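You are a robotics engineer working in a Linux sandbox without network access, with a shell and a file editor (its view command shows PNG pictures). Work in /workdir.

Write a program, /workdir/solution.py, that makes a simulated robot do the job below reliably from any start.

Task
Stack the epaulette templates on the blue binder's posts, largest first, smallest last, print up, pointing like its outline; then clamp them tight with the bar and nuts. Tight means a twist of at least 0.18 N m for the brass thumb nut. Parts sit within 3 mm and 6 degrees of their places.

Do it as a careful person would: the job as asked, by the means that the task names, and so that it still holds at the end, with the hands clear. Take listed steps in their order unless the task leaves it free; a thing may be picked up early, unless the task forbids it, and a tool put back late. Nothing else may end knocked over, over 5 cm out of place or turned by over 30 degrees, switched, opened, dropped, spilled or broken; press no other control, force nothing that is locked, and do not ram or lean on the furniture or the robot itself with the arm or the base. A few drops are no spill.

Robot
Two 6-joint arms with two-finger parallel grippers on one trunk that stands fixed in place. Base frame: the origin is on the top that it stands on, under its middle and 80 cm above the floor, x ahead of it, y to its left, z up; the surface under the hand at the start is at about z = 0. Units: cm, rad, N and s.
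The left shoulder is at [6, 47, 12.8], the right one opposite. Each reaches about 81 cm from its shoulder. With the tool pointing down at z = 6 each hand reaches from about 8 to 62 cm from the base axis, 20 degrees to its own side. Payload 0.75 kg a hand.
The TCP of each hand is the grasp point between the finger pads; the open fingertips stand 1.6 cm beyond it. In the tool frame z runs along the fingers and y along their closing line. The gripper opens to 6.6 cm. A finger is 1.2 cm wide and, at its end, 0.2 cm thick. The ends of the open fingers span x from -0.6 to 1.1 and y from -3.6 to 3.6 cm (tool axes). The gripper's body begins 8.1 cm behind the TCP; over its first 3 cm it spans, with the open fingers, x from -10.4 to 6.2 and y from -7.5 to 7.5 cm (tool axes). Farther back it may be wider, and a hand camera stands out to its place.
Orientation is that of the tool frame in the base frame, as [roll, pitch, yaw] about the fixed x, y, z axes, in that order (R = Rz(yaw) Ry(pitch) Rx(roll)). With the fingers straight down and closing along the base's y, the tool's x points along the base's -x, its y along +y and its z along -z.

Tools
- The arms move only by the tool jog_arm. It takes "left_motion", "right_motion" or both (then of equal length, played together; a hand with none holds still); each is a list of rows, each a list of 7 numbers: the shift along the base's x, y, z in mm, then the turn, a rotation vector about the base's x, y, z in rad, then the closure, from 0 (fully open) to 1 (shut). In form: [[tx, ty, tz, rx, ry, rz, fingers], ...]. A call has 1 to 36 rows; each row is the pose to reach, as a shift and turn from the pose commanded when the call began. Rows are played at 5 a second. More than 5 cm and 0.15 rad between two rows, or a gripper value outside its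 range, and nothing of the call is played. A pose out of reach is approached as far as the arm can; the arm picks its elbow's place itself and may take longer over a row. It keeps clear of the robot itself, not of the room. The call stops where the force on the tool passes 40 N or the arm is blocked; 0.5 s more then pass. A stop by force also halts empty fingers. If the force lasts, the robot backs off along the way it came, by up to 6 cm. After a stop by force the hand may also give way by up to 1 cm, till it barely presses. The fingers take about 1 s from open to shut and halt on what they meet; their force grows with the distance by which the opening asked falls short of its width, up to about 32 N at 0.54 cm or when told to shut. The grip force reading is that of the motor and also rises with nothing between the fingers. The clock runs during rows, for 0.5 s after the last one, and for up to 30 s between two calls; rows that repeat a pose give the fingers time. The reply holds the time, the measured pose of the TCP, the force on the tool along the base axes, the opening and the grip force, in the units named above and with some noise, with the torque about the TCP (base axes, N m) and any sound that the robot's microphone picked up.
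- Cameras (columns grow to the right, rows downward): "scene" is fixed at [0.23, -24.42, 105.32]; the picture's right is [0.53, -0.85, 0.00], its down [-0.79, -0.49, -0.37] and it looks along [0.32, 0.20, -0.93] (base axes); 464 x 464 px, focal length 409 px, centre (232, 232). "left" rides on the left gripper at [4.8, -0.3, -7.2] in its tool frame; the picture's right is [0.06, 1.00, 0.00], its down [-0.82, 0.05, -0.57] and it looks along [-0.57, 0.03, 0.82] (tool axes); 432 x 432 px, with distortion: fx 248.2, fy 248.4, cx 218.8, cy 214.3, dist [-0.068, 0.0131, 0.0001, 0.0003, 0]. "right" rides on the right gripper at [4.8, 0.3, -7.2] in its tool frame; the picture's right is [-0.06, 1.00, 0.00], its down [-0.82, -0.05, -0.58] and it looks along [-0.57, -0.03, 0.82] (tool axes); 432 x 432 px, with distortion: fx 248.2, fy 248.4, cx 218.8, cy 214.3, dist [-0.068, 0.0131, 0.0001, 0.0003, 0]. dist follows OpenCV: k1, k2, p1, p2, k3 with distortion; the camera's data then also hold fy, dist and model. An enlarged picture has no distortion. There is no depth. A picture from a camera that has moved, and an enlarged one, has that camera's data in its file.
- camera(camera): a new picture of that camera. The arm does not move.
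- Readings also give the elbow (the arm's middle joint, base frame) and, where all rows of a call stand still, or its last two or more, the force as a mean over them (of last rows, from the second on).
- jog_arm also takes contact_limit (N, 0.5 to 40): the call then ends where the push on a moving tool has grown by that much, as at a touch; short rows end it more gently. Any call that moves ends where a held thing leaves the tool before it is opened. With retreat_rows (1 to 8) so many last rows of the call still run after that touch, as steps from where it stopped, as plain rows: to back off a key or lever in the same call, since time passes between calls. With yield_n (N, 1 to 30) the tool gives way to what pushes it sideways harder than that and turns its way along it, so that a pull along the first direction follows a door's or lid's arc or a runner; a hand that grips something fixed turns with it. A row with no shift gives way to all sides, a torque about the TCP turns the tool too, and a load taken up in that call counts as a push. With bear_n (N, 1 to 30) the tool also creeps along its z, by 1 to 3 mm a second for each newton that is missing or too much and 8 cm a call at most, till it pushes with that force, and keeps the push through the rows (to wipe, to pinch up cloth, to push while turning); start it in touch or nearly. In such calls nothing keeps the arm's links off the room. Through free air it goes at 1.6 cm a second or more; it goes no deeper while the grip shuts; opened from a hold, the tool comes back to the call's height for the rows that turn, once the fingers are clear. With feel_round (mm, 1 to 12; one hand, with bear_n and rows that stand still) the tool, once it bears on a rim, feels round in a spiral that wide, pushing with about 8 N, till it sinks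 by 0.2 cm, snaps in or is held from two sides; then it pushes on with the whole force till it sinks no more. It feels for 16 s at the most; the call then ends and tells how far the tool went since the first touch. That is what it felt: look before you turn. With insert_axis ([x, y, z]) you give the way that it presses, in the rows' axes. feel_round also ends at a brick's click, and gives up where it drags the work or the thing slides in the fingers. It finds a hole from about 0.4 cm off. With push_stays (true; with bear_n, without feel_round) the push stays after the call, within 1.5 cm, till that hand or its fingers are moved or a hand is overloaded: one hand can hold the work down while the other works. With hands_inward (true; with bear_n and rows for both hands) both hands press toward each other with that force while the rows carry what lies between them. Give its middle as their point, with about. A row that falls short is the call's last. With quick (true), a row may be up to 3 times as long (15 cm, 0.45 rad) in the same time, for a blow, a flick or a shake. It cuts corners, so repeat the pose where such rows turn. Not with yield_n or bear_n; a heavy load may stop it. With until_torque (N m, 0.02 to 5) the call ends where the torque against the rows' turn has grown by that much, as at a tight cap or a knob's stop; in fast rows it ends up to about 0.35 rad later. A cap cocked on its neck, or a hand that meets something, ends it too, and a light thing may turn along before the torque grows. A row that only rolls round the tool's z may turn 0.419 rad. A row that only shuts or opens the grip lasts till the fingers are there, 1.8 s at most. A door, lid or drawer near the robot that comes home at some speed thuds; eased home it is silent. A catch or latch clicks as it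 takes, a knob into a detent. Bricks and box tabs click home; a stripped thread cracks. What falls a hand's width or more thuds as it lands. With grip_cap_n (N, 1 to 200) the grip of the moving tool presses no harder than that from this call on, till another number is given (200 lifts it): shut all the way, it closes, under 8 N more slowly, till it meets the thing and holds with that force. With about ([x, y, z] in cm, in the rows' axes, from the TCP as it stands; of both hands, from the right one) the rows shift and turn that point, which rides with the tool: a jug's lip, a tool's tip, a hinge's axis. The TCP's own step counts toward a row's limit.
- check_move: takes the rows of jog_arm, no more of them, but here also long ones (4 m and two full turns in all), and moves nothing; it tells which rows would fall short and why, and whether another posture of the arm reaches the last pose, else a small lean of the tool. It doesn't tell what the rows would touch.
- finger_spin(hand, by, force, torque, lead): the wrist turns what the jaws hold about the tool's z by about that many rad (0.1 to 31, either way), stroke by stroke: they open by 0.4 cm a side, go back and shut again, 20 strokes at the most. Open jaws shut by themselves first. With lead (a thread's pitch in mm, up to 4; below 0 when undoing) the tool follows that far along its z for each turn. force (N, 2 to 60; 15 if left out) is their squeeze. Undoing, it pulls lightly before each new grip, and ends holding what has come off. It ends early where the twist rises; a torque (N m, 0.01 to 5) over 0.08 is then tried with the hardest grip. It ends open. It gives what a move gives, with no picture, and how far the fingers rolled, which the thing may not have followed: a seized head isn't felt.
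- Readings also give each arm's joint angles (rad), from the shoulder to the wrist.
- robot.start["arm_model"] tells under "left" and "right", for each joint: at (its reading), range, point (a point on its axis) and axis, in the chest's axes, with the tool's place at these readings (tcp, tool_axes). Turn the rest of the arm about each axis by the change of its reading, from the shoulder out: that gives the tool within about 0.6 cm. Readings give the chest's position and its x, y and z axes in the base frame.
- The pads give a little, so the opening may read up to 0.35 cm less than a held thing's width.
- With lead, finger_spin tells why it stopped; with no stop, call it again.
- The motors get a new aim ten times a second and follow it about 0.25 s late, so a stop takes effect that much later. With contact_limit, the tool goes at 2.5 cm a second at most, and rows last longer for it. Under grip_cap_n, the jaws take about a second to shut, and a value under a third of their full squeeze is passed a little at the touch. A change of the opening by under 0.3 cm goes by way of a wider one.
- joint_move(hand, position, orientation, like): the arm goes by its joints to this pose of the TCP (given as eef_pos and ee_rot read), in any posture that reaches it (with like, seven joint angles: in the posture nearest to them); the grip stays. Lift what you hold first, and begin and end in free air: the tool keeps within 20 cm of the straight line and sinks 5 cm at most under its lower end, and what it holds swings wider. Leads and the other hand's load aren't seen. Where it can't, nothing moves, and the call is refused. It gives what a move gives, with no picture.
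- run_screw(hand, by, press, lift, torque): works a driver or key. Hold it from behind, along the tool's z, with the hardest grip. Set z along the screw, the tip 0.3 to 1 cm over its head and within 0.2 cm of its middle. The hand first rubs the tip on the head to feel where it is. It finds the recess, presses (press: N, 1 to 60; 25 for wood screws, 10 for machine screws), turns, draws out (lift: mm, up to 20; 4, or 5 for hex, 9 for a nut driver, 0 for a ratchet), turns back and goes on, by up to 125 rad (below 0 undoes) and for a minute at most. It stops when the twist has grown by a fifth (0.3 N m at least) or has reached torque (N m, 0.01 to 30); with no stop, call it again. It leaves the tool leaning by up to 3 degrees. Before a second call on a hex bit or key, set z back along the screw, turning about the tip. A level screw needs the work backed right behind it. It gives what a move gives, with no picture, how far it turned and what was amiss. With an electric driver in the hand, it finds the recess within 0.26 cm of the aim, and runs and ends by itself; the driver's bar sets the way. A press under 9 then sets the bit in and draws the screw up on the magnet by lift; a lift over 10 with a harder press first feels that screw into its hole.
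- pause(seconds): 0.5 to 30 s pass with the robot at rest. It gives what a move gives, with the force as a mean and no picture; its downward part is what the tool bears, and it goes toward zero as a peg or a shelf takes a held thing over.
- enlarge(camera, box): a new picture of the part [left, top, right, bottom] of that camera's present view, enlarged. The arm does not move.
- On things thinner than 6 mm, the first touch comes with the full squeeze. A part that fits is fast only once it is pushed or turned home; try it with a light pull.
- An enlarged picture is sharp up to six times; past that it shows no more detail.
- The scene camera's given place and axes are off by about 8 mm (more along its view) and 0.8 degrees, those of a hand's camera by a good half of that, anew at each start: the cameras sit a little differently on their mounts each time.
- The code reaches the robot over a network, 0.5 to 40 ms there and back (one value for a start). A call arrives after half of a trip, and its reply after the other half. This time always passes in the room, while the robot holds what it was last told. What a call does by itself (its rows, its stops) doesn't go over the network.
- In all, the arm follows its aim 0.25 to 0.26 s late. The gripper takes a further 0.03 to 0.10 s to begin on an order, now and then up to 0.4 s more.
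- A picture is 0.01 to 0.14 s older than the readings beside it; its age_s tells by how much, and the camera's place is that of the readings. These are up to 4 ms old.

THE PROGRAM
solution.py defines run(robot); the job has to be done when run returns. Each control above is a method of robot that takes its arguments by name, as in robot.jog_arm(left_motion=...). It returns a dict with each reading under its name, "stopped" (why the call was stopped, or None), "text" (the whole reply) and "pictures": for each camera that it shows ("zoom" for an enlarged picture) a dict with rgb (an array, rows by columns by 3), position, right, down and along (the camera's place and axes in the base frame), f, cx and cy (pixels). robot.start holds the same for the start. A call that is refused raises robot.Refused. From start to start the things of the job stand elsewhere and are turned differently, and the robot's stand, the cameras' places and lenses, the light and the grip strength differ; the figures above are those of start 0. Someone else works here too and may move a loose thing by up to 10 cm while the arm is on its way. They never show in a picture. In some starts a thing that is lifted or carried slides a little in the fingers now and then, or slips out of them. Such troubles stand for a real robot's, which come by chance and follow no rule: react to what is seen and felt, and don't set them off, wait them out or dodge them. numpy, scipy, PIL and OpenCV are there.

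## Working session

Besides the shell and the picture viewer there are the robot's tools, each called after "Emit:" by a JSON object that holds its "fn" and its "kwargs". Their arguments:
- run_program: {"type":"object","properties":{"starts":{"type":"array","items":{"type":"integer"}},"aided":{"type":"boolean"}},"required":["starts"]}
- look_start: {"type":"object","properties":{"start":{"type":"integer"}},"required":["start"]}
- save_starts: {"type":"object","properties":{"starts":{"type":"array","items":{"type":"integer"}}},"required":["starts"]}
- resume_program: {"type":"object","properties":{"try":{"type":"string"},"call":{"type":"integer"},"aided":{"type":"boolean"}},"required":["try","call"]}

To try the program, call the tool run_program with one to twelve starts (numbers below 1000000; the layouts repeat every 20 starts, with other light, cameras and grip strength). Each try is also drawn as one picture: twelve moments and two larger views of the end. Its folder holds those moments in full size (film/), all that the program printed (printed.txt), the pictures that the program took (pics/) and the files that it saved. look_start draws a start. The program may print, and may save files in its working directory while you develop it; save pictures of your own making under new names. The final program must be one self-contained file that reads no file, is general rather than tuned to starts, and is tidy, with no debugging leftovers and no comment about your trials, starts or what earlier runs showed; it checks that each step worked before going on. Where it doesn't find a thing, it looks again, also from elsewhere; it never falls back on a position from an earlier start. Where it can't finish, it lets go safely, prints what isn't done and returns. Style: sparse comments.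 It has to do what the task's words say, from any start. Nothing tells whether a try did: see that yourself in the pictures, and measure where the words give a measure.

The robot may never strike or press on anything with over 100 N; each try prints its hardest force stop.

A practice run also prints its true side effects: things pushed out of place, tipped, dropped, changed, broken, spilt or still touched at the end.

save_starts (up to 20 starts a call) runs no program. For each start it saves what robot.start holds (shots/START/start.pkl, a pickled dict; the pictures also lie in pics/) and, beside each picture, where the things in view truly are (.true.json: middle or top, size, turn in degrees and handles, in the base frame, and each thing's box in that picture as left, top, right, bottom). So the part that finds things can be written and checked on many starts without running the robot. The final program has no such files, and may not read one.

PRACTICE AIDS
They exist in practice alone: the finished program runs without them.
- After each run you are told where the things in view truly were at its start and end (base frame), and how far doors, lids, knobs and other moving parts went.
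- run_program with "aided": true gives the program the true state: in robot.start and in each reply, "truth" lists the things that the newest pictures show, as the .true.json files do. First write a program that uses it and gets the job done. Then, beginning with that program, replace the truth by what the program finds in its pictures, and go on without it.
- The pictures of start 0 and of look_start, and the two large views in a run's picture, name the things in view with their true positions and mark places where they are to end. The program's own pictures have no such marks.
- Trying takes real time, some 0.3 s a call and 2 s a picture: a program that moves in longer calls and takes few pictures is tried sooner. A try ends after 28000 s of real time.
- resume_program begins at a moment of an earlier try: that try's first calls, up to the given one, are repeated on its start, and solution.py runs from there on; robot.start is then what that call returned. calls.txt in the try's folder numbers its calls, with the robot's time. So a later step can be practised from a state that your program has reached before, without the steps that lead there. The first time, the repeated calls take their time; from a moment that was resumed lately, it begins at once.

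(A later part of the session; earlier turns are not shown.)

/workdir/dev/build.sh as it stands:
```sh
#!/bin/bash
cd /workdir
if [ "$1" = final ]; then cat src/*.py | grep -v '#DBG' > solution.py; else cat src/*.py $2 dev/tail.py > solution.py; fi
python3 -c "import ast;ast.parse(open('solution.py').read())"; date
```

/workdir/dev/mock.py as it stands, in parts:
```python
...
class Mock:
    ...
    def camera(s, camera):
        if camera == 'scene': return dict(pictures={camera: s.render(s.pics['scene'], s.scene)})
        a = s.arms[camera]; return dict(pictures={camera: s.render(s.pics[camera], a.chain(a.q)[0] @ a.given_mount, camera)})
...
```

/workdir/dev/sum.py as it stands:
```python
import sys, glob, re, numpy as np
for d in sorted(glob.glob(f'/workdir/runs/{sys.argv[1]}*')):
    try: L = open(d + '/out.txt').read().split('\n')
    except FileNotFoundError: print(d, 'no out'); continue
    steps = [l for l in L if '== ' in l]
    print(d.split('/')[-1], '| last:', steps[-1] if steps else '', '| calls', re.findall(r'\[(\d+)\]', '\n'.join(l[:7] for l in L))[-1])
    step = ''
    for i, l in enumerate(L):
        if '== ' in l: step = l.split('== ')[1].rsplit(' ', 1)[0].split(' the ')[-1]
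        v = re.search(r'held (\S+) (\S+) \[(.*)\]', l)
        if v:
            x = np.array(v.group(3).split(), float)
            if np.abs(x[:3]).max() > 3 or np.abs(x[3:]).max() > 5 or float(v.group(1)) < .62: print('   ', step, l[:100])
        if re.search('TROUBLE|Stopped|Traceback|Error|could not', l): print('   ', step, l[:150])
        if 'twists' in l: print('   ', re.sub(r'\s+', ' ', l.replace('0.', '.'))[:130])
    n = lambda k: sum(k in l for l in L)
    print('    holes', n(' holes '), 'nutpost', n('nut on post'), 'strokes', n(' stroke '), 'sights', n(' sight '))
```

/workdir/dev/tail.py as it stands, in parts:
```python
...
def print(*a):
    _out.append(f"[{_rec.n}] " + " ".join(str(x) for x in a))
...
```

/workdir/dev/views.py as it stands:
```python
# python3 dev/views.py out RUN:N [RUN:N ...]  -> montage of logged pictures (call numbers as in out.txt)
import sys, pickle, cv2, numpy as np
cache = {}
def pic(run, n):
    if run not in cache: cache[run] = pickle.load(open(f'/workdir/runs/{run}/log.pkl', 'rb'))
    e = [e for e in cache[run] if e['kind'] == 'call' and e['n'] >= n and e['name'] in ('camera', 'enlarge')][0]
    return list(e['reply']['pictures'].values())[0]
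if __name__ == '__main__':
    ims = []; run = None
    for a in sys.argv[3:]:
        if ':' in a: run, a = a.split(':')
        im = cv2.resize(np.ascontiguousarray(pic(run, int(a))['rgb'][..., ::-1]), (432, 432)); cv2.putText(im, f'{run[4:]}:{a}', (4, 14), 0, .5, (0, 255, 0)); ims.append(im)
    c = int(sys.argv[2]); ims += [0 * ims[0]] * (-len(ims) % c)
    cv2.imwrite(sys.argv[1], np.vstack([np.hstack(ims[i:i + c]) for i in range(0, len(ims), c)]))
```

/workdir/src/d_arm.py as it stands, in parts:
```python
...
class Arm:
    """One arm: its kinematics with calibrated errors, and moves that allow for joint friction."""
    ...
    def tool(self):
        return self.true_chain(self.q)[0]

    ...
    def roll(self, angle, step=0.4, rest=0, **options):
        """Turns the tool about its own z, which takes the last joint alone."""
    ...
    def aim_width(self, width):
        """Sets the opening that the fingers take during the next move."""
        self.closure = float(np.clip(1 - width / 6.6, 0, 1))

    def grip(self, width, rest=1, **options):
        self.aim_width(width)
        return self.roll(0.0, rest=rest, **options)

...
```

```bash
cd /workdir && python3 dev/sum.py 015 | cut -c1-220; for s in 2 3 14 18; do echo S$s; grep -E "OFFSET|wiggle|holes|plan" runs/015_start$s/out.txt | awk '/holes/{printf "h(%s) ", $0; next} {printf "%s ", $0}' | sed -E 's/h\(\[[0-9]+\] +holes \[ *([-0-9.]+) +([-0-9.]+) +([-0-9.]+) +([-0-9.]+) +([-0-9.]+) +([-0-9.]+) *\]\)/z\3,\6/g; s/\[[0-9]+\] +OFFSET/\n OFF/g; s/\[[0-9]+\] +wiggle \[[^]]*\] /W/g; s/  +/ /g' | cut -c1-260; echo; done
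```

```text
015_start14 | last: [287] == stack the template S 410.4 | calls 287
    template M [285] TROUBLE the template M was not found
    template S [287] Traceback (most recent call last):
    template S TypeError: The numpy boolean negative, the `-` operator, is not supported, use the `~` operator or the logical_not function instead.
    holes 27 nutpost 0 strokes 0 sights 13
015_start18 | last: [318] == stack the clamp bar 410.3 | calls 318
    template S [272] TROUBLE the right arm was stopped in row 4 (right hand): the held thing left the tool; the commanded pose is now the measured one
    template S [302]   held 0.97 1.00 [-8.5 -0.5  0.2 -0.8 -1.   0.6]
    clamp bar [318] Traceback (most recent call last):
    clamp bar TypeError: The numpy boolean negative, the `-` operator, is not supported, use the `~` operator or the logical_not function instead.
    holes 33 nutpost 0 strokes 0 sights 19
015_start2 | last: [356] == tighten the first nut 462.1 | calls 489
    first nut [425] TROUBLE the nut is not seen on its post
    first nut [452] TROUBLE the nut is not seen on its post
    first nut [463] TROUBLE the nut is not seen on its post
    first nut [474] TROUBLE the nut is not seen on its post
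    first nut [485] TROUBLE the nut is not seen on its post
    first nut [489] Stopped: a nut is not tight. Not done: tighten the first nut, tighten the second nut, check that the first nut is still tight.
    holes 31 nutpost 3 strokes 9 sights 14
015_start3 | last: [603] == check that the first nut is still tight 772.5 | calls 633
    template 3XL [46]   held 1.00 0.96 [-7.2 -0.3 -0.7 -1.1 -0.4 -0.1]
    template S [230]   held 0.99 0.75 [-32.9   1.1   0.3   0.4  -1.2  -1.9]
    template S [247]   held 0.98 0.73 [-4.6 -0.1 -0.9  0.  -0.6  0.1]
    [471] twists [ .04 -. .02 .04] [.13 .18 .19 .18 .16 .18 .17 .2 .25 .24 .32 .32] 33.2
    [564] twists [.05 .07 .02 .01] [ .19 .18 .24 .24 .27 .27 .27 .27 .21 .22 .17 .15 .1 .13 .11 -.1 ] 32.5
    [601] twists [ .05 .03 -. .03] [.33 .37 .36] 33.0
    [633] twists [.02 .01 . .03] [.18 .24 .19 .2 .16 .15 .11 .08 .11 .13 .22 .23 .3 .3 .34] 33.1
    holes 35 nutpost 3 strokes 17 sights 14
S2
z0.46,0.45 z0.34,0.34 z-0.52,-0.31 
 OFF [ 0.4 -1.1 0. 0. 0. -0.6] z0.1,0.43 W[-3. 2.1 7.1] z0.2,0.22 W[-1.2 2.7 -0.6] z-0.6,-0.64 [86] plan right False 0.45 [90] plan right False 0.45 z-0.31,-0.35 
 OFF [-1.2 -0.1 0. 0. 0. 0.2] z-0.12,-0.31 z-0.12,-0.31 z-0.39,-0.09 [119] plan right False 0.45 [124] plan right False 0.45 z-0.45,-0.61 
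 OFF [1.1 0.4 0. 0. 0. 0.1] z-0.11,-0.38 z-0.11,-0.38 z-0.21,-0.49 z-0.57,-0.52 
 OFF [-1. 0.7 0. 0. 0. -0.4] z0.21,0.19 W[-1.3 -0.4 1. ] z-0.41,-0.42 z-0.54,-0.43 z0.41,0.46 z-0.89,-0.78 
 OFF [1.1 0.4 0. 0. 0. 0.7] z0.27,0.15 W[-2.7 2.7 -0.2] z-0.26,-0.26 z-0.37,-0.33 [227] plan right False 0.45 [231] plan right False 0.45 z-0.2,-0.25 
 OFF [-0.7 -1. 0. 0. 0. -0.6] z0.23,0.02 W[-1. -0.9 -1.4] z-0.27,-0.26 z-0.46,-0.19 z-0.56,-0.91 
 OFF [-1.1 0.5 0. 0. 0. 0.7] z0.21,-0.2 W[-1.5 1.3 0.8] z-0.36,-0.39 z-0.24,-0.58 [302] plan left 0.0 0.07 [325] plan left 0.0 0.14 

S3
z-0.62,-0.74 
 OFF [ 0.4 -1.1 0. 0. 0. -0.6] z-0.02,-0.15 z-0.02,-0.15 z-0.12,-0.25 [66] plan right False 0.55 [70] plan right False 0.55 z-0.42,-0.54 
 OFF [-1.2 -0.1 0. 0. 0. 0.2] z0.08,0.07 W[-2.4 -4. -0.1] z-0.17,-0.16 z-0.27,-0.27 [98] plan right False 0.55 [102] plan right False 0.55 z0.41,0.36 z-0.64,-0.72 
 OFF [1.1 0.4 0. 0. 0. 0.1] z0.21,0. W[-1.4 -3.3 -0.2] z-0.3,-0.28 z-0.39,-0.39 [145] plan left True 0.15 [156] plan left True 0.25 z-0.42,-0.41 
 OFF [-1. 0.7 0. 0. 0. -0.4] z-0.35,-0.38 z-0.35,-0.38 z-0.56,-0.29 z-0.59,-0.72 
 OFF [1.1 0.4 0. 0. 0. 0.7] z-0.02,-0.27 z-0.02,-0.27 z-0.12,-0.37 [216] plan right False 0.55 [220] plan right False 0.55 z0.7,0.34 z0.41,0.36 z0.74,0.38 z-0.26,-0.57 
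 OFF [-0.7 -1. 0. 0. 0. -0.6] z-0.19,-0.04 z-0.19,-0.04 z0.11,-0.17 
 OFF [-1.1 0.5 0. 0. 0. 0.7] z-0.07,-0.22 z-0.07,-0.22 z-0.16,-0.29 z-0.51,-0.8 
 OFF [ 1. -0.7 0. 0. 0. -0.8] z-0.14,-0.39 z-0.14,-0.39 z-0.05,-0.47 [321] plan left 0.0 0.11 [348] plan left 0.0 0.1 

S14
z-0.59,-0.47 
 OFF [ 0.4 -1.1 0. 0. 0. -0.6] z-0.42,-0.29 z-0.42,-0.29 z-0.51,-0.4 [65] plan right False 0.65 [69] plan right False 0.65 [74] plan right False 0.65 z0.39,0.36 z-0.52,-0.59 
 OFF [-1.2 -0.1 0. 0. 0. 0.2] z0.1,-0.2 W[-2.7 -3.7 0. ] z0.27,0.23 W[ 3.6 5.7 -0.9] z0.12,0.08 
 OFF [1.1 0.4 0. 0. 0. 0.1] z0.25,0.07 W[ 0.7 3.2 -0.1] z0.14,0.1 W[-3.3 -3.2 0.6] z-0.06,-0.08 [123] plan right False 0.65 [128] plan right False 0.65 z-0.45,-0.52 
 OFF [-1. 0.7 0. 0. 0. -0.4] z-0.4,-0.35 z-0.4,-0.35 z-0.49,-0.46 z-0.68,-0.62 
 OFF [1.1 0.4 0. 0. 0. 0.7] z0.14,0.33 W[-5.1 3.6 8.4] z0.18,0.23 W[-2.5 1.5 -0.2] z-0.42,-0.47 z-0.6,-0.67 
 OFF [-0.7 -1. 0. 0. 0. -0.6] z0.16,0.26 W[-4.3 5.3 6.6] z0.18,0.19 W[-2.2 7.1 6. ] z0.09,0.12 
 OFF [-1.1 0.5 0. 0. 0. 0.7] z-0.06,-0.2 z-0.06,-0.2 z-0.17,-0.3 [238] plan right False 0.65 

S18
z-0.71,-0.71 
 OFF [ 0.4 -1.1 0. 0. 0. -0.6] z-0.24,-0.27 z-0.24,-0.27 z-0.34,-0.37 [74] plan right False 0.45 z-0.53,-0.58 
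 OFF [-1.2 -0.1 0. 0. 0. 0.2] z-0.43,-0.44 z-0.43,-0.44 z-0.53,-0.54 [114] plan right False 0.45 [118] plan right False 0.45 z-0.44,-0.47 
 OFF [1.1 0.4 0. 0. 0. 0.1] z-0.25,-0.35 z-0.25,-0.35 z-0.34,-0.45 [145] plan right False 0.45 [149] plan right False 0.45 z-0.71,-0.73 
 OFF [-1. 0.7 0. 0. 0. -0.4] z0.25,0.06 W[ -5.1 -11. 7.7] z0.21,0.12 W[ 4.4 5.4 -1.8] z-1.4,-1.29 z-0.89,-0.88 
 OFF [1.1 0.4 0. 0. 0. 0.7] z-0.32,-0.2 z-0.32,-0.2 z-0.43,-0.29 z0.38,0.42 z0.37,0.42 z-0.55,-0.35 
 OFF [-0.7 -1. 0. 0. 0. -0.6] z0.04,0.41 W[-2.2 5.9 3.7] z0.17,0.19 W[-2.9 5.2 5.8] z0.08,0.12 
 OFF [-1.1 0.5 0. 0. 0. 0.7] z-0.25,-0.31 z-0.25,-0.31 z-0.23,-0.61 [262] plan right False 0.45 [266] plan right False 0.45 [287] plan right False 0.45 [291] plan right False 0.45 z-0.81,-0.44 
 OFF [ 1. -0.7 0. 0. 0. -0.8] z-0.55,-0.21 z-0.55,-0.21 z-0.65,-0.31 
```

```bash
cd /workdir && sed -n '/put on the first nut/,$p' runs/015_start3/out.txt | grep -v "trim\|on post [01]" | sed -E 's/  +/ /g' | cut -c1-170
```

```text
[310] == put on the first nut 379.2
[314] noted thumb nut [16.09 24.07 1.4 ] -0 0 False
[316] noted thumb nut [38.28 20.83 2.3 ] -0 0 False
[320] nut 0.94 1.00 [16.36 24.04 2.3 ] 0
[321] plan left 0.0 0.11
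[324] near 0.62 1.00 [ 0. -0.5 0. 0. -0. -0. ]
[329] at grasp [ 0.3 -0.2 1.9 0.5 0. 0. ] [ 1.1 -1.5 -1.2]
[330] width 2.68 2.68 33.3
[335] held 0.81 0.81 [-0.2 -0.1 0.1 0. 0. 0. ]
[339] gap 0.0 [ 0.4 -0.7 1.4 0.9 0.3 -1.1] [ 0.4 -1.2 -1. ]
[340] gap -0.5 [ 0. -0.2 0.3 0.4 -0.1 -0.8] [ 2.5 -1.2 -0.7]
[341] gap -1.0 [-0. 0.3 1.4 -0. -0.5 -0.3] [0.3 0.2 0.7]
[342] held 0.81 0.81 [ 0.1 -0. 0.1 0. 0. 0. ]
[342] nut on post [-0.02 0.02 -0.86]
[345] capped [-0.07 0.01 0.58]
[345] == put on the second nut 425.0
[347] nut 0.98 1.00 [38.66 20.88 2.3 ] 0
[348] plan left 0.0 0.1
[351] near 0.98 1.00 [ 0.2 0.1 -0.2 0. 0. 0. ]
[355] at grasp [ 2. -1.3 0.6 0.2 0.2 -0. ] [ 2. -0.4 -0.6]
[356] width 2.63 2.68 33.3
[361] held 0.92 0.77 [-0.8 2. 0.2 0. 0.1 -0. ]
[365] gap 0.0 [ 2.6 -0.2 1.5 -0.4 0.3 0.8] [ 0.5 -1.6 -0.2]
[366] gap -0.5 [ 1.9 -0.1 4.4 -1.1 -0. -0.3] [ 2. -2.2 2.7]
[367] gap -1.0 [ 1.9 -0.2 9.4 -2.6 -1. -0.5] [0. 1.3 8.4]
[368] held 0.88 0.77 [-0.1 0. 0.2 0. 0.1 -0. ]
[368] nut on post [ 0.17 0.03 -0.08]
[371] held 0.92 0.80 [-0.1 0.1 0.2 0. 0.1 -0. ]
[375] gap 0.0 [ 0.5 0.4 -1.6 1.5 0.9 3. ] [-1.2 0.9 -1.6]
[376] gap -0.5 [ 0.1 -0.7 -0.4 1. 1. 0.7] [ 0.6 -0.3 0.2]
[377] gap -1.0 [-0.2 -0.2 0.1 1.4 1.2 -1.4] [0.5 1.4 6.8]
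[378] held 0.88 0.78 [ 0. -0.1 0.1 -0. 0. -0. ]
[378] nut on post [-0. -0.04 -1. ]
[381] capped [-0.02 -0.09 0.27]
[381] == tighten the first nut 466.5
[393] centre [-0.04 0. 0.48] [-0.05 0.02 -0.04] 0.2
[395] stroke 2.69 twist 0.05 [0.4 0.3 1.2] [-0.11 0.06 0.47] False
[399] centre [-0.12 0.05 0.38] [-0. -0.03 0.07] 0.3
[401] stroke 2.68 twist 0.01 [ 1.1 -1.1 -0.5] [ 0.08 -0.03 0.56] False
[405] centre [-0.12 0.07 0.26] [ 0.01 -0.05 0.14] 0.1
[407] stroke 2.68 twist 0.06 [ 1. -0.9 -0.5] [ 0.05 -0.04 0.62] False
[411] centre [-0.11 0.06 0.19] [ 0.02 -0.08 0.21] 0.1
[413] stroke 2.69 twist 0.07 [ 1.5 -0.6 1.6] [ 0.08 -0.05 0.7 ] False
[417] centre [-0.1 0.06 0.14] [-0.07 0.02 0.22] 0.2
[419] stroke 2.69 twist 0.07 [ 0.8 -1.3 0.8] [-0. -0.03 0.74] False
[426] centre [-0.13 0.04 0.08] [-0.09 0.1 -0.01] 0.4
[428] stroke 2.69 twist 0.09 [ 0.6 -0.7 0.8] [-0.01 0.06 0.51] False
[432] centre [-0.11 0.08 -0.11] [-0.08 -0.01 0.02] 0.3
[434] stroke 2.69 twist 0.04 [ 0.4 -0.9 -0.5] [-0.01 0.01 0.7 ] False
[438] centre [-0.1 0.09 -0.29] [-0.03 -0.06 -0. ] 0.3
[440] stroke -1.48 twist -0.14 [ 0.4 -0.3 -0.6] [0.03 0.01 0.87] True
[454] centre [-0.13 0.06 -0.29] [ 0.04 -0.02 0.08] 0.3
[471] twists [ 0.04 -0. 0.02 0.04] [0.13 0.18 0.19 0.18 0.16 0.18 0.17 0.2 0.25 0.24 0.32 0.32] 33.2
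[473] == tighten the second nut 598.2
[486] centre [-0.05 0.08 0.48] [-0.11 0.31 -0.23] 0.7
[488] stroke 2.69 twist 0.04 [-0.8 3. -0.4] [-0.23 0.12 0.36] False
[492] centre [-0.12 0.13 0.41] [-0.06 -0. -0.09] 0.5
[494] stroke 2.69 twist 0.08 [ 0.2 0.4 -0.1] [-0.06 0.04 0.41] False
[498] centre [-0.13 0.15 0.26] [-0. 0.02 0.04] 0.6
[500] stroke 2.70 twist 0.04 [ 1.1 -0.8 0.3] [-0.03 -0.01 0.54] False
[504] centre [-0.16 0.17 0.16] [0.02 0.06 0.13] 0.6
[506] stroke 2.68 twist 0.03 [ 1.1 -1.8 0.8] [-0. -0.02 0.63] False
[510] centre [-0.15 0.17 0.04] [-0.01 0.03 0.21] 0.5
[512] stroke 2.69 twist 0.03 [ 0.9 -2.5 -0.2] [ 0.04 -0.03 0.73] False
[516] centre [-0.12 0.15 -0.09] [ 0.05 -0.01 0.18] 0.4
[518] stroke 2.69 twist 0.09 [ 0.8 -1.3 -2.3] [-0.11 0.05 0.82] False
[522] centre [-0.17 0.22 -0.23] [-0.1 0.02 0.19] 0.7
[524] stroke 2.69 twist 0.06 [ 0.1 -1.8 0.1] [ 0. -0.05 0.97] False
[528] centre [-0.16 0.19 -0.32] [-0.05 0.04 0.17] 0.7
[530] stroke -1.69 twist -0.10 [-0.5 0.7 0.3] [ 0.03 -0.02 1.09] True
[543] centre [-0.16 0.18 -0.31] [-0.01 -0.01 -0.12] 0.2
[564] twists [0.05 0.07 0.02 0.01] [ 0.19 0.18 0.24 0.24 0.27 0.27 0.27 0.27 0.21 0.22 0.17 0.15 0.1 0.13 0.11 -0.1 ] 32.5
[576] centre [-0.17 0.19 -0.32] [-0.02 -0. 0.23] 0.1
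[578] stroke -0.35 twist -0.02 [-0.6 1. 0. ] [-0.63 0.4 0.93] True
[593] centre [-0.03 0.03 -0.35] [ 0.14 -0.06 -0.05] 0.5
[601] twists [ 0.05 0.03 -0. 0.03] [0.33 0.37 0.36] 33.0
[603] == check that the first nut is still tight 772.5
[613] centre [-0.03 0.02 -0.32] [0.02 0.1 0. ] 0.4
[633] twists [0.02 0.01 0. 0.03] [0.18 0.24 0.19 0.2 0.16 0.15 0.11 0.08 0.11 0.13 0.22 0.23 0.3 0.3 0.34] 33.1
```

```bash
cd /workdir && sed -n '/put on the first nut/,$p' runs/015_start2/out.txt | grep -v "trim" | sed -E 's/  +/ /g' | cut -c1-150 | head -70; python3 dev/views.py /tmp/v.png 4 015_start2:322 356 360 366 390 414 423 425; grep -n "^ *45[0-9]\|^ *44[0-9]" runs/015_start3/calls.txt | cut -c1-100 | head -20
```

```text
[291] == put on the first nut 376.8
[294] noted thumb nut [30.38 20.07 1.4 ] -0 0 False
[298] noted thumb nut [48.57 30.9 2.3 ] -0 0 False
[301] nut 0.95 1.00 [30.4 19.59 2.29] 0
[302] plan left 0.0 0.07
[305] near 1.00 1.00 [-0.8 0.4 -0.2 0. -0. -0. ]
[308] at grasp [ 0.1 -0.2 -1.5 1.2 1.2 -0. ] [-0.5 -0.1 0.3]
[309] width 2.68 2.68 32.9
[314] held 0.76 0.80 [ 0.9 -0.6 0.1 0. 0. -0. ]
[316] gap 0.0 [ 0. -0.5 -0.6 0.5 0.5 -2.3] [0.6 0.2 0.7]
[317] gap -0.5 [-0.3 -0.4 -0.1 0.3 0.3 -1.8] [ 0.1 -1.7 -0.3]
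[318] gap -1.0 [-0.7 -0.1 0.7 0.2 0.2 -2.6] [-0.9 1. 8.9]
[319] held 0.63 0.80 [ 0.1 -0. 0.1 -0. 0. -0. ]
[319] nut on post [-0.07 0. -0.94]
[322] capped [-0.04 -0.03 0.39]
[322] == put on the second nut 420.2
[324] nut 0.92 1.00 [48.8 31.1 1.4] 0
[325] plan left 0.0 0.14
[328] near 0.94 1.00 [-0.4 -0.3 -0. -0. -0. 0. ]
[332] at grasp [-1.6 0.9 -0.3 0.5 1.6 -0. ] [-2.3 0.3 -0.5]
[333] width 2.64 2.68 33.2
[338] held 0.72 0.78 [ 0.3 0.9 -0. -0. -0. -0. ]
[342] gap 0.0 [ 0.6 -0.9 0. 1. 0.8 -0.8] [-1. 2.9 1. ]
[343] gap -0.5 [ 1.7 -2.5 4.5 0.5 0.4 -1. ] [-0.2 0.4 10.8]
[344] gap -1.0 [ 2. -2.7 9.1 -0.1 -0. -0.7] [-1.1 1.9 13.5]
[345] held 0.84 0.78 [-0.7 0.1 -0.3 -0.4 4.4 0.1]
[345] nut on post [ 0.26 -0.24 -0.05]
[348] held 0.82 0.78 [ 0. -0. -0. 0. 0. -0.]
[350] gap 0.0 [-0.2 -0.6 2.2 -0.4 -0.5 -0. ] [ 2. -2.1 0.7]
[351] gap -0.5 [-0.9 -0.2 -0.2 -0.7 -0.6 -1.3] [ 2.3 -2.6 -0.5]
[352] gap -1.0 [-0.7 -0.2 1.2 -1.3 -1. -2. ] [ 2.3 -4. 1.9]
[353] held 0.81 0.81 [-1. -0.4 1. -2. 2.4 0.2]
[353] nut on post [ 0.01 0. -0.97]
[356] capped [0.06 0.03 0.28]
[356] == tighten the first nut 462.1
[368] centre [-0.03 0.01 0.43] [ 0.03 -0.1 0.12] 0.4
[370] stroke 2.68 twist 0.05 [ 0.4 -2. -0.1] [ 0.08 -0.03 0.59] False
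[374] centre [-0.02 0.02 0.33] [ 0.04 -0.03 0.18] 0.2
[376] stroke 2.68 twist 0.02 [ 1. -0.9 1.1] [ 0.1 -0.02 0.65] False
[383] centre [-0.04 0.06 0.21] [ 0.03 -0.03 -0.03] 0.1
[385] stroke 2.69 twist 0.05 [ 0.1 -1.4 0.3] [ 0.03 -0.04 0.48] False
[389] centre [-0.02 0.05 0.17] [-0.03 0.02 0.01] 0.2
[391] stroke 2.68 twist 0.05 [-1.1 0.4 0.1] [-0.05 -0. 0.53] False
[395] centre [-0.03 0.06 0.06] [-0.07 0.02 0.14] 0.2
[397] stroke 2.68 twist 0.07 [-1.3 1. -0.8] [-0.06 -0. 0.63] False
[401] centre [-0.07 0.05 -0.11] [-0.06 -0.05 0.14] 0.3
[403] stroke 2.68 twist 0.05 [ 1.9 -1.9 0.4] [ 0.11 -0.05 0.78] False
[407] centre [-0.03 0.03 -0.2 ] [-0.02 -0.02 0.1 ] 0.1
[409] stroke 2.68 twist 0.03 [ 2.1 -1.5 0.3] [ 0.06 -0. 0.87] False
[413] centre [-0.05 0.08 -0.27] [-0.07 -0. 0.13] 0.4
[415] stroke -0.28 twist -0.05 [-0.3 0.1 1. ] [-0.48 0.24 0.94] True
[423] on post 0.44 1.00 [-0.03 -0.1 0.21]
[425] on post 0.38 1.00 [ 0.02 0.1 -0.4 ]
[425] TROUBLE the nut is not seen on its post
[429] binder left 0.75 0.54 [ 6.9 -7.5 -0.6 -0.2 -2.1 -0.5]
[434] on post 0.55 1.00 [ 0.27 -0.13 0.52]
[436] on post 0.39 1.00 [ 0.02 0.31 -0.13]
[440] centre [ 0.27 -0.13 0.25] [ 0.16 -0.13 -0.05] 0.4
[442] stroke -2.47 twist -0.18 [-3.6 6. 1.7] [0.43 0.49 0.48] True
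[450] on post 0.47 0.92 [ 0.18 -0.58 -0.09]
[452] on post 0.41 1.00 [-0.02 0.07 -0.2 ]
[452] TROUBLE the nut is not seen on its post
[456] binder left 0.76 0.54 [ 6.9 -7.6 -0.5 -0.2 -1.9 -0.5]
[461] on post 0.47 1.00 [-0.63 0.05 0.27]
[463] on post 0.39 1.00 [ 0.02 0.78 -0.48]
[463] TROUBLE the nut is not seen on its post
[467] binder left 0.75 0.54 [ 7.1 -7.5 -1. -0.3 -1.9 -0.5]
[472] on post 0.42 1.00 [ 0.07 -0.38 -0.2 ]
[474] on post 0.39 1.00 [-0.68 0.09 -0.28]
[474] TROUBLE the nut is not seen on its post
440:440 569.0 s jog_arm
441:441 570.3 s jog_arm
442:442 571.4 s jog_arm
443:443 572.3 s jog_arm
444:444 573.0 s joint_move
445:445 574.1 s jog_arm
446:446 574.2 s camera
447:447 576.1 s jog_arm
448:448 576.1 s camera
449:449 577.3 s jog_arm
450:450 578.6 s jog_arm
451:451 579.9 s jog_arm
452:452 581.2 s jog_arm
453:453 582.5 s jog_arm
454:454 583.2 s jog_arm
455:455 584.0 s jog_arm
456:456 584.7 s jog_arm
457:457 585.4 s jog_arm
458:458 586.1 s jog_arm
459:459 587.2 s jog_arm
```

View /tmp/v.png

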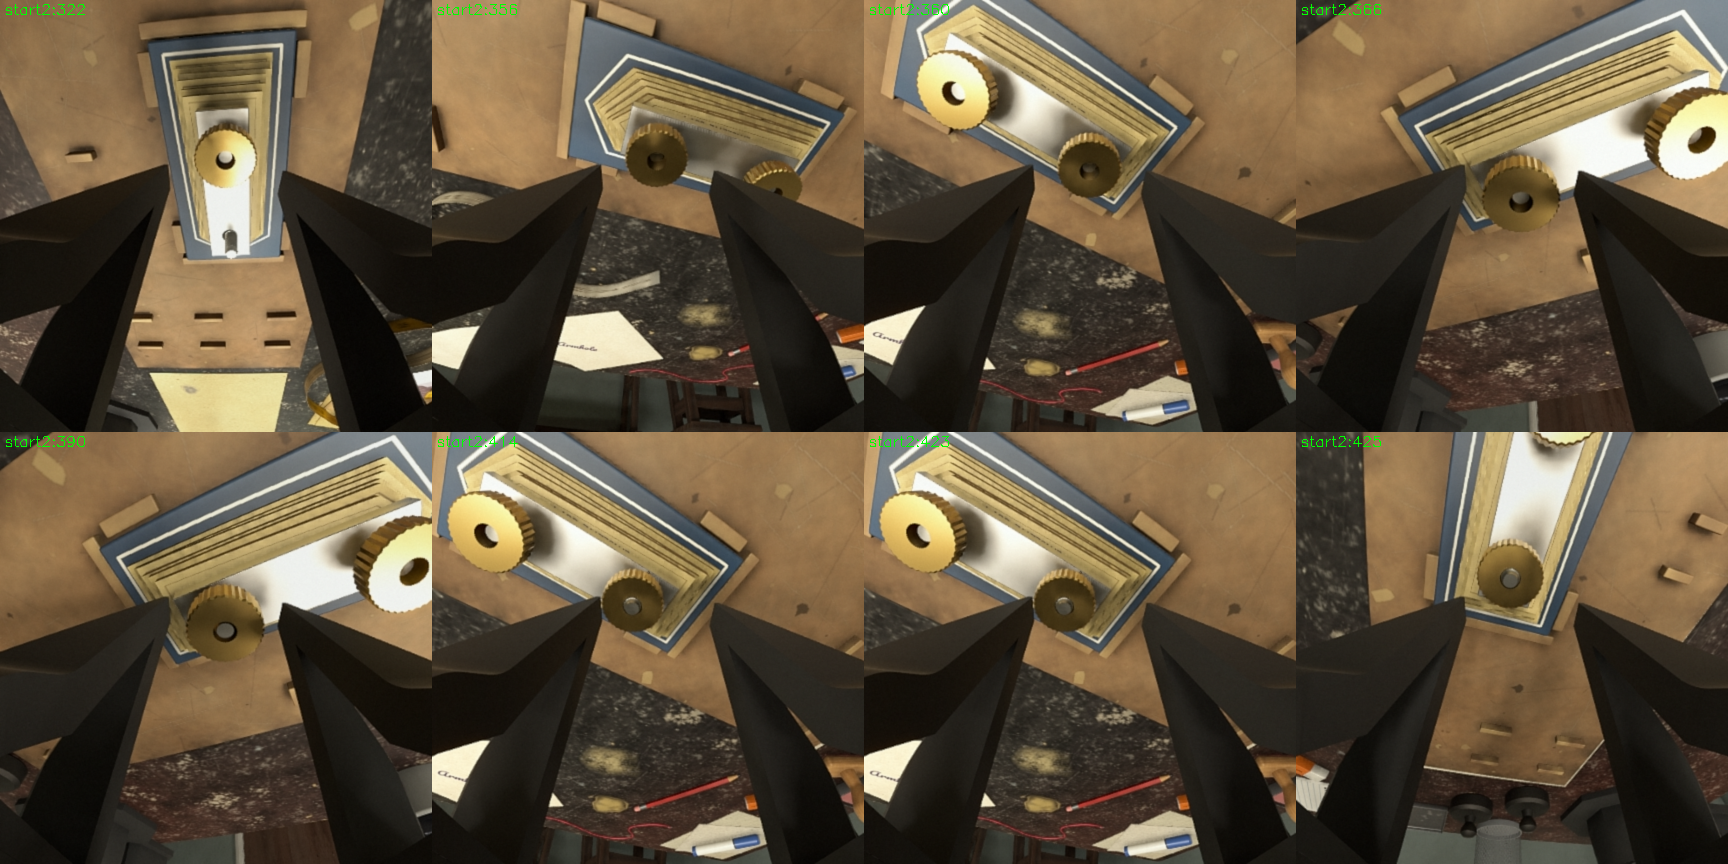

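```bash
cd /workdir
cat > /tmp/x.py <<'E'
def run(robot):
    arm = Arm(robot, "left")
    def state(tag):
        r = robot.camera(camera="left")
        nuts = [(np.round(t.get('centre', t.get('middle')), 3).tolist(), t.get('turn', t.get('turned'))) for t in r['truth'] if 'nut' in t['name']] if isinstance(r['truth'], list) else r['truth']
        print(tag, f"spin {arm.spin:.3f} twist {arm.twist:.2f} w {arm.width}", arm.tool.p, arm.force, nuts)
    print(robot.camera(camera="left")['truth'])
    arm.aim_width(arm.width)
    state('open')
    arm.grip(0, grip_cap_n=200); state('shut')
    for k in range(24):
        arm.roll(0.025); state(k)
    arm.grip(4.2, rest=2); state('open')
E
dev/build.sh x /tmp/x.py
```

```text
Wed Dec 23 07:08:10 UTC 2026
```

Emit:
{"fn": "resume_program", "kwargs": {"try": "015_start3", "call": 454, "aided": true}}

```text
start 3: the program ran to its end; ended at 603 s after 57 calls; force stops 0; side effects: none; picture: runs/016_start3/film.png
truly, at the start (base frame, cm): epaulette template middle [26.5, 35.8, 1.9], turned -90.0 degrees; epaulette template middle [18.5, -7.8, 1.9], turned -90.0 degrees; epaulette template middle [34.5, -7.8, 1.9], turned -90.0 degrees; epaulette template middle [18.5, 35.8, 1.9], turned -90.0 degrees; epaulette template middle [34.5, 35.8, 1.9], turned -90.0 degrees; epaulette template middle [26.5, -7.8, 1.9], turned -90.0 degrees; clamp bar middle [19.0, 14.0, 2.1], turned -90.0 degrees; brass thumb nut middle [38.2, 20.6, 1.6], turned -124.0 degrees; brass thumb nut middle [15.9, 23.8, 1.6], turned 61.0 degrees; cuff tab pattern middle [48.5, -37.9, 0.1], turned 90.0 degrees; waist tab pattern middle [49.5, -37.2, 0.3], turned 90.0 degrees; pocket facing pattern middle [49.2, -37.1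, 0.2], turned 90.0 degrees; foil wrapped pen middle [55.9, -46.2, 0.5], turned 172.0 degrees; amber ballpoint pen middle [55.6, -47.2, 0.4], turned 173.0 degrees; rubber stamp middle [38.0, 51.0, 3.9], turned 115.0 degrees; blank pattern card middle [26.2, -36.5, 0.1], turned 90.0 degrees
truly, at the end (base frame, cm): epaulette template middle [29.4, 14.1, 2.3], turned -90.0 degrees; epaulette template middle [29.4, 14.0, 2.7], turned -90.0 degrees; epaulette template middle [29.4, 14.0, 3.1], turned -90.0 degrees; epaulette template middle [29.4, 14.1, 3.5], turned -90.0 degrees; epaulette template middle [29.4, 14.1, 3.9], turned -90.0 degrees; epaulette template middle [29.4, 14.1, 4.3], turned -89.0 degrees; clamp bar middle [29.5, 14.0, 4.9], turned -90.0 degrees; brass thumb nut middle [29.4, 11.1, 6.7], turned -145.0 degrees; brass thumb nut middle [29.4, 17.1, 6.0], turned 60.0 degrees; template binder middle [29.4, 14.1, 3.9], turned -90.0 degrees; template board middle [26.5, 14.0, 0.9], turned -90.0 degrees; blank pattern card middle [26.2, -36.5, 0.1], turned 90.0 degrees; curved wooden ruler middle [48.0, -62.0, 0.4], turned 90.0 degrees; cuff tab pattern middle [48.5, -37.9, 0.1], turned 90.0 degrees; pencil middle [55.0, 38.0, 0.4], turned 158.0 degrees; waist tab pattern middle [49.5, -37.2, 0.3], turned 90.0 degrees
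```

```bash
cd /workdir && head -1 runs/016_start3/out.txt | grep -o "{'name': 'brass[^}]*}" | head -2; tail -n +2 runs/016_start3/out.txt | sed -E 's/  +/ /g' | cut -c1-190
```

```text
{'name': 'brass thumb nut', 'centre': [29.5, 11.1, 6.7], 'size': [2.8, 2.8, 1.4], 'yaw': -145.0, 'tilt': 0, 'foot_top_z': [6.0, 7.4]}
{'name': 'brass thumb nut', 'centre': [29.4, 17.1, 6.0], 'size': [2.8, 2.8, 1.4], 'yaw': 79.0, 'tilt': 0, 'foot_top_z': [5.3, 6.7]}
[2] open spin -2.679 twist -0.01 w 4.16 [29.26 17.54 7.66] [ 0.5 -0.7 -0.1] [([29.5, 11.1, 6.7], None), ([29.4, 17.1, 6.0], None)]
[4] shut spin -2.678 twist -0.01 w 2.68 [29.27 17.53 7.66] [-0.3 -1.3 0. ] [([29.5, 11.1, 6.7], None), ([29.4, 17.1, 6.0], None)]
[6] 0 spin -2.662 twist 0.13 w 2.68 [29.26 17.55 7.66] [ 0. 0.3 -0.3] [([29.5, 11.1, 6.7], None), ([29.4, 17.1, 6.0], None)]
[8] 1 spin -2.628 twist -0.02 w 2.65 [29.26 17.55 7.66] [-0.1 -1.2 1.4] [([29.5, 11.1, 6.7], None), ([29.4, 17.1, 6.0], None)]
[10] 2 spin -2.605 twist 0.09 w 2.63 [29.26 17.53 7.67] [ 1.2 0. -0.5] [([29.5, 11.1, 6.7], None), ([29.4, 17.1, 6.0], None)]
[12] 3 spin -2.580 twist 0.14 w 2.63 [29.26 17.53 7.67] [0.8 0.1 0.8] [([29.5, 11.1, 6.7], None), ([29.4, 17.1, 6.0], None)]
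[14] 4 spin -2.559 twist 0.13 w 2.63 [29.25 17.55 7.67] [ 1.1 -1.1 -0.6] [([29.5, 11.1, 6.7], None), ([29.4, 17.1, 6.0], None)]
[16] 5 spin -2.533 twist 0.16 w 2.6 [29.25 17.57 7.67] [0.9 0.7 0.7] [([29.5, 11.1, 6.7], None), ([29.4, 17.1, 6.0], None)]
[18] 6 spin -2.509 twist 0.18 w 2.6 [29.25 17.57 7.67] [0.8 0.2 0.2] [([29.5, 11.1, 6.7], None), ([29.4, 17.1, 6.0], None)]
[20] 7 spin -2.481 twist 0.20 w 2.6 [29.25 17.57 7.67] [-0.1 0.6 -0.5] [([29.5, 11.1, 6.7], None), ([29.4, 17.1, 6.0], None)]
[22] 8 spin -2.462 twist 0.21 w 2.6 [29.25 17.58 7.67] [ 0.3 -0.7 -0.2] [([29.5, 11.1, 6.7], None), ([29.4, 17.1, 6.0], None)]
[24] 9 spin -2.437 twist 0.22 w 2.6 [29.26 17.58 7.67] [ 0.1 0. -0.4] [([29.5, 11.1, 6.7], None), ([29.4, 17.1, 6.0], None)]
[26] 10 spin -2.409 twist 0.23 w 2.6 [29.26 17.59 7.68] [ 0.8 -0.6 -0.3] [([29.5, 11.1, 6.7], None), ([29.4, 17.1, 6.0], None)]
[28] 11 spin -2.387 twist 0.23 w 2.6 [29.26 17.59 7.68] [ 0.3 -0.1 -0.1] [([29.5, 11.1, 6.7], None), ([29.4, 17.1, 6.0], None)]
[30] 12 spin -2.363 twist 0.27 w 2.6 [29.26 17.59 7.68] [ 0.4 -0.2 -0.1] [([29.5, 11.1, 6.7], None), ([29.4, 17.1, 6.0], None)]
[32] 13 spin -2.336 twist 0.29 w 2.6 [29.27 17.59 7.68] [-0.1 -0.6 0.4] [([29.5, 11.1, 6.7], None), ([29.4, 17.1, 6.0], None)]
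[34] 14 spin -2.312 twist 0.33 w 2.6 [29.27 17.59 7.68] [0.3 0.3 0.9] [([29.5, 11.1, 6.7], None), ([29.4, 17.1, 6.0], None)]
[36] 15 spin -2.289 twist 0.34 w 2.63 [29.28 17.59 7.68] [-0.1 0.8 -0.3] [([29.5, 11.1, 6.7], None), ([29.4, 17.1, 6.0], None)]
[38] 16 spin -2.260 twist 0.33 w 2.63 [29.28 17.58 7.69] [0.5 0.6 0.3] [([29.5, 11.1, 6.7], None), ([29.4, 17.1, 6.0], None)]
[40] 17 spin -2.231 twist 0.40 w 2.63 [29.27 17.59 7.69] [0.6 0.5 0.2] [([29.4, 11.1, 6.7], None), ([29.4, 17.1, 6.0], None)]
[42] 18 spin -2.211 twist 0.37 w 2.63 [29.27 17.58 7.69] [ 0.3 -0.9 0.7] [([29.4, 11.1, 6.7], None), ([29.4, 17.1, 6.0], None)]
[44] 19 spin -2.185 twist 0.38 w 2.63 [29.27 17.57 7.69] [-0.4 -1.5 -0.1] [([29.4, 11.1, 6.7], None), ([29.4, 17.1, 6.0], None)]
[46] 20 spin -2.155 twist 0.41 w 2.63 [29.27 17.57 7.7 ] [ 0.2 -0.4 -2.7] [([29.4, 11.1, 6.7], None), ([29.4, 17.1, 6.0], None)]
[48] 21 spin -2.127 twist 0.46 w 2.63 [29.27 17.55 7.7 ] [-0.1 0.9 0.1] [([29.4, 11.1, 6.7], None), ([29.4, 17.1, 6.0], None)]
[50] 22 spin -2.114 twist 0.39 w 2.63 [29.27 17.54 7.7 ] [ 0.7 -1.9 -0.3] [([29.4, 11.1, 6.7], None), ([29.4, 17.1, 6.0], None)]
[52] 23 spin -2.077 twist 0.38 w 2.63 [29.24 17.53 7.68] [ 0.4 -1.4 -0.4] [([29.4, 11.1, 6.7], None), ([29.4, 17.1, 6.0], None)]
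[54] open spin -2.073 twist 0.07 w 4.24 [29.15 17.63 7.7 ] [-0.5 1.5 -0.2] [([29.4, 11.1, 6.7], None), ([29.4, 17.1, 6.0], None)]
```

```bash
cd /workdir && grep -n "truth" dev/tail.py; cat > /tmp/x.py <<'E'
def run(robot):
    arm = Arm(robot, "left")
    def state(tag):
        r = robot.camera(camera="left")
        nuts = [t['yaw'] for t in r['truth'] if 'nut' in t['name']]
        print(tag, f"spin {np.degrees(arm.spin):.1f} twist {arm.twist:.2f} w {arm.width}", arm.tool.p, arm.force, nuts)
    arm.aim_width(arm.width)
    state('open')
    for rep in range(3):
        arm.grip(0, grip_cap_n=200); state('shut')
        for k in range(10):
            arm.roll(0.06); state(k)
        arm.grip(4.2, rest=2); state('open')
        arm.roll(-0.5, rest=2)
E
dev/build.sh x /tmp/x.py
```

```text
14:            _log.append(dict(kind='call', n=s.n, name=name, args=k, reply={a: b for a, b in r.items() if a != 'truth'}))
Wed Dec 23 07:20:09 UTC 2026
```

Emit:
{"fn": "resume_program", "kwargs": {"try": "015_start3", "call": 454, "aided": true}}

```text
start 3: the program ran to its end; ended at 618 s after 79 calls; force stops 0; side effects: none; picture: runs/017_start3/film.png
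truly, at the start (base frame, cm): epaulette template middle [26.5, 35.8, 1.9], turned -90.0 degrees; epaulette template middle [18.5, -7.8, 1.9], turned -90.0 degrees; epaulette template middle [34.5, -7.8, 1.9], turned -90.0 degrees; epaulette template middle [18.5, 35.8, 1.9], turned -90.0 degrees; epaulette template middle [34.5, 35.8, 1.9], turned -90.0 degrees; epaulette template middle [26.5, -7.8, 1.9], turned -90.0 degrees; clamp bar middle [19.0, 14.0, 2.1], turned -90.0 degrees; brass thumb nut middle [38.2, 20.6, 1.6], turned -124.0 degrees; brass thumb nut middle [15.9, 23.8, 1.6], turned 61.0 degrees; cuff tab pattern middle [48.5, -37.9, 0.1], turned 90.0 degrees; waist tab pattern middle [49.5, -37.2, 0.3], turned 90.0 degrees; pocket facing pattern middle [49.2, -37.1, 0.2], turned 90.0 degrees; foil wrapped pen middle [55.9, -46.2, 0.5], turned 172.0 degrees; amber ballpoint pen middle [55.6, -47.2, 0.4], turned 173.0 degrees; rubber stamp middle [38.0, 51.0, 3.9], turned 115.0 degrees; blank pattern card middle [26.2, -36.5, 0.1], turned 90.0 degrees
truly, at the end (base frame, cm): epaulette template middle [29.4, 14.1, 2.3], turned -90.0 degrees; epaulette template middle [29.4, 14.0, 2.7], turned -90.0 degrees; epaulette template middle [29.5, 14.0, 3.1], turned -90.0 degrees; epaulette template middle [29.4, 14.1, 3.5], turned -90.0 degrees; epaulette template middle [29.5, 14.2, 3.9], turned -90.0 degrees; epaulette template middle [29.4, 14.1, 4.3], turned -90.0 degrees; clamp bar middle [29.5, 14.0, 4.9], turned -90.0 degrees; brass thumb nut middle [29.4, 11.1, 6.7], turned -146.0 degrees; brass thumb nut middle [29.5, 17.1, 6.0], turned 58.0 degrees; template binder middle [29.5, 14.1, 3.9], turned -90.0 degrees; template board middle [26.5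, 14.0, 0.9], turned -90.0 degrees; blank pattern card middle [26.2, -36.5, 0.1], turned 90.0 degrees; curved wooden ruler middle [48.0, -62.0, 0.4], turned 90.0 degrees; cuff tab pattern middle [48.5, -37.9, 0.1], turned 90.0 degrees; pencil middle [55.0, 38.0, 0.4], turned 158.0 degrees; waist tab pattern middle [49.5, -37.2, 0.3], turned 90.0 degrees
```

```bash
cd /workdir && cat runs/017_start3/out.txt | sed -E 's/  +/ /g' | cut -c1-190
```

```text
[1] open spin -153.5 twist -0.01 w 4.16 [29.26 17.54 7.66] [ 0.5 -0.7 -0.1] [-145.0, 79.0]
[3] shut spin -153.5 twist -0.04 w 2.68 [29.27 17.53 7.66] [ 0.8 -0.8 0.3] [-145.0, 79.0]
[5] 0 spin -150.5 twist 0.09 w 2.63 [29.25 17.52 7.66] [-1.4 -1.1 0.4] [-145.0, 79.0]
[7] 1 spin -146.9 twist 0.13 w 2.63 [29.26 17.51 7.67] [ 1.2 -0.4 -0.3] [-145.0, 79.0]
[9] 2 spin -143.5 twist 0.19 w 2.6 [29.26 17.54 7.67] [0.4 0. 0.5] [-145.0, 77.0]
[11] 3 spin -140.1 twist 0.25 w 2.6 [29.26 17.54 7.67] [-0.7 -0.5 -0.3] [-145.0, 74.0]
[13] 4 spin -136.7 twist 0.27 w 2.6 [29.26 17.55 7.67] [ 0.1 0.1 -0.2] [-145.0, 72.0]
[15] 5 spin -133.4 twist 0.28 w 2.63 [29.26 17.57 7.68] [0.2 0.5 1. ] [-145.0, 70.0]
[17] 6 spin -130.2 twist 0.33 w 2.63 [29.26 17.57 7.68] [-0.3 0.6 0. ] [-145.0, 67.0]
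[19] 7 spin -126.8 twist 0.38 w 2.63 [29.26 17.57 7.68] [ 0.1 -0.8 0.8] [-145.0, 64.0]
[21] 8 spin -123.1 twist 0.42 w 2.63 [29.25 17.55 7.69] [ 0. -2. -0.5] [-145.0, 62.0]
[23] 9 spin -119.7 twist 0.42 w 2.63 [29.25 17.53 7.69] [ 1. -1.6 -0.3] [-145.0, 60.0]
[25] open spin -118.8 twist 0.03 w 4.24 [29.19 17.66 7.72] [-0.6 0.6 -0.6] [-145.0, 60.0]
[28] shut spin -147.3 twist 0.02 w 2.68 [29.26 17.53 7.67] [ 1.9 -1. -0.2] [-145.0, 60.0]
[30] 0 spin -145.1 twist 0.35 w 2.68 [29.26 17.53 7.68] [-0.2 -1.4 1. ] [-145.0, 60.0]
[32] 1 spin -141.1 twist 0.28 w 2.68 [29.26 17.52 7.68] [ 0.5 -1.3 0.2] [-145.0, 60.0]
[34] 2 spin -137.6 twist 0.26 w 2.68 [29.26 17.49 7.68] [ 0.1 -1.1 -0.1] [-145.0, 60.0]
[36] 3 spin -134.1 twist 0.16 w 2.68 [29.26 17.56 7.69] [-0.4 0.3 0.4] [-145.0, 60.0]
[38] 4 spin -130.9 twist 0.14 w 2.65 [29.26 17.58 7.69] [ 0.7 -0.6 -0.2] [-145.0, 60.0]
[40] 5 spin -127.0 twist 0.13 w 2.63 [29.29 17.59 7.67] [ 0.8 -0.9 -0.3] [-145.0, 60.0]
[42] 6 spin -123.9 twist 0.27 w 2.6 [29.3 17.61 7.68] [ 1.7 -0.4 0.3] [-145.0, 60.0]
[44] 7 spin -120.7 twist 0.42 w 2.63 [29.3 17.57 7.69] [-0.7 -0.5 0.7] [-145.0, 59.0]
[46] 8 spin -117.0 twist 0.43 w 2.65 [29.25 17.52 7.68] [ 0.4 -1.6 -0.1] [-145.0, 59.0]
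[48] 9 spin -113.4 twist 0.26 w 2.65 [29.24 17.44 7.71] [ 0. -2.3 0.4] [-145.0, 59.0]
[50] open spin -113.2 twist 0.05 w 4.16 [29.15 17.55 7.74] [ 0.2 1.3 -0.3] [-145.0, 59.0]
[53] shut spin -141.9 twist -0.00 w 2.68 [29.27 17.61 7.73] [0. 0.9 0.5] [-145.0, 59.0]
[55] 0 spin -139.0 twist 0.26 w 2.68 [29.27 17.61 7.73] [-0.1 0.1 0.9] [-145.0, 59.0]
[57] 1 spin -135.9 twist 0.23 w 2.68 [29.27 17.59 7.73] [-0.4 -0.2 0.5] [-145.0, 59.0]
[59] 2 spin -132.5 twist 0.20 w 2.68 [29.27 17.6 7.74] [ 0.9 0.4 -0.2] [-145.0, 59.0]
[61] 3 spin -128.1 twist 0.03 w 2.63 [29.27 17.54 7.74] [ 1.6 -1.4 0.4] [-145.0, 59.0]
[63] 4 spin -125.0 twist 0.19 w 2.63 [29.27 17.53 7.74] [ 1.4 -0.4 0.1] [-145.0, 58.0]
[65] 5 spin -121.9 twist 0.31 w 2.6 [29.28 17.56 7.75] [ 0.4 -0.5 -0.7] [-146.0, 58.0]
[67] 6 spin -118.6 twist 0.45 w 2.63 [29.29 17.54 7.75] [ 1.1 -1.9 1.1] [-146.0, 58.0]
[69] 7 spin -114.9 twist 0.40 w 2.65 [29.26 17.48 7.75] [-1.6 -2.2 0.6] [-146.0, 58.0]
[71] 8 spin -110.8 twist 0.22 w 2.68 [29.2 17.4 7.76] [-0.5 -0.5 0.6] [-146.0, 58.0]
[73] 9 spin -107.6 twist 0.23 w 2.65 [29.18 17.35 7.78] [ 0.1 -2.6 0.3] [-146.0, 58.0]
[75] open spin -106.8 twist -0.00 w 4.16 [29.13 17.42 7.77] [ 0.2 0.3 -0.2] [-146.0, 58.0]
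```

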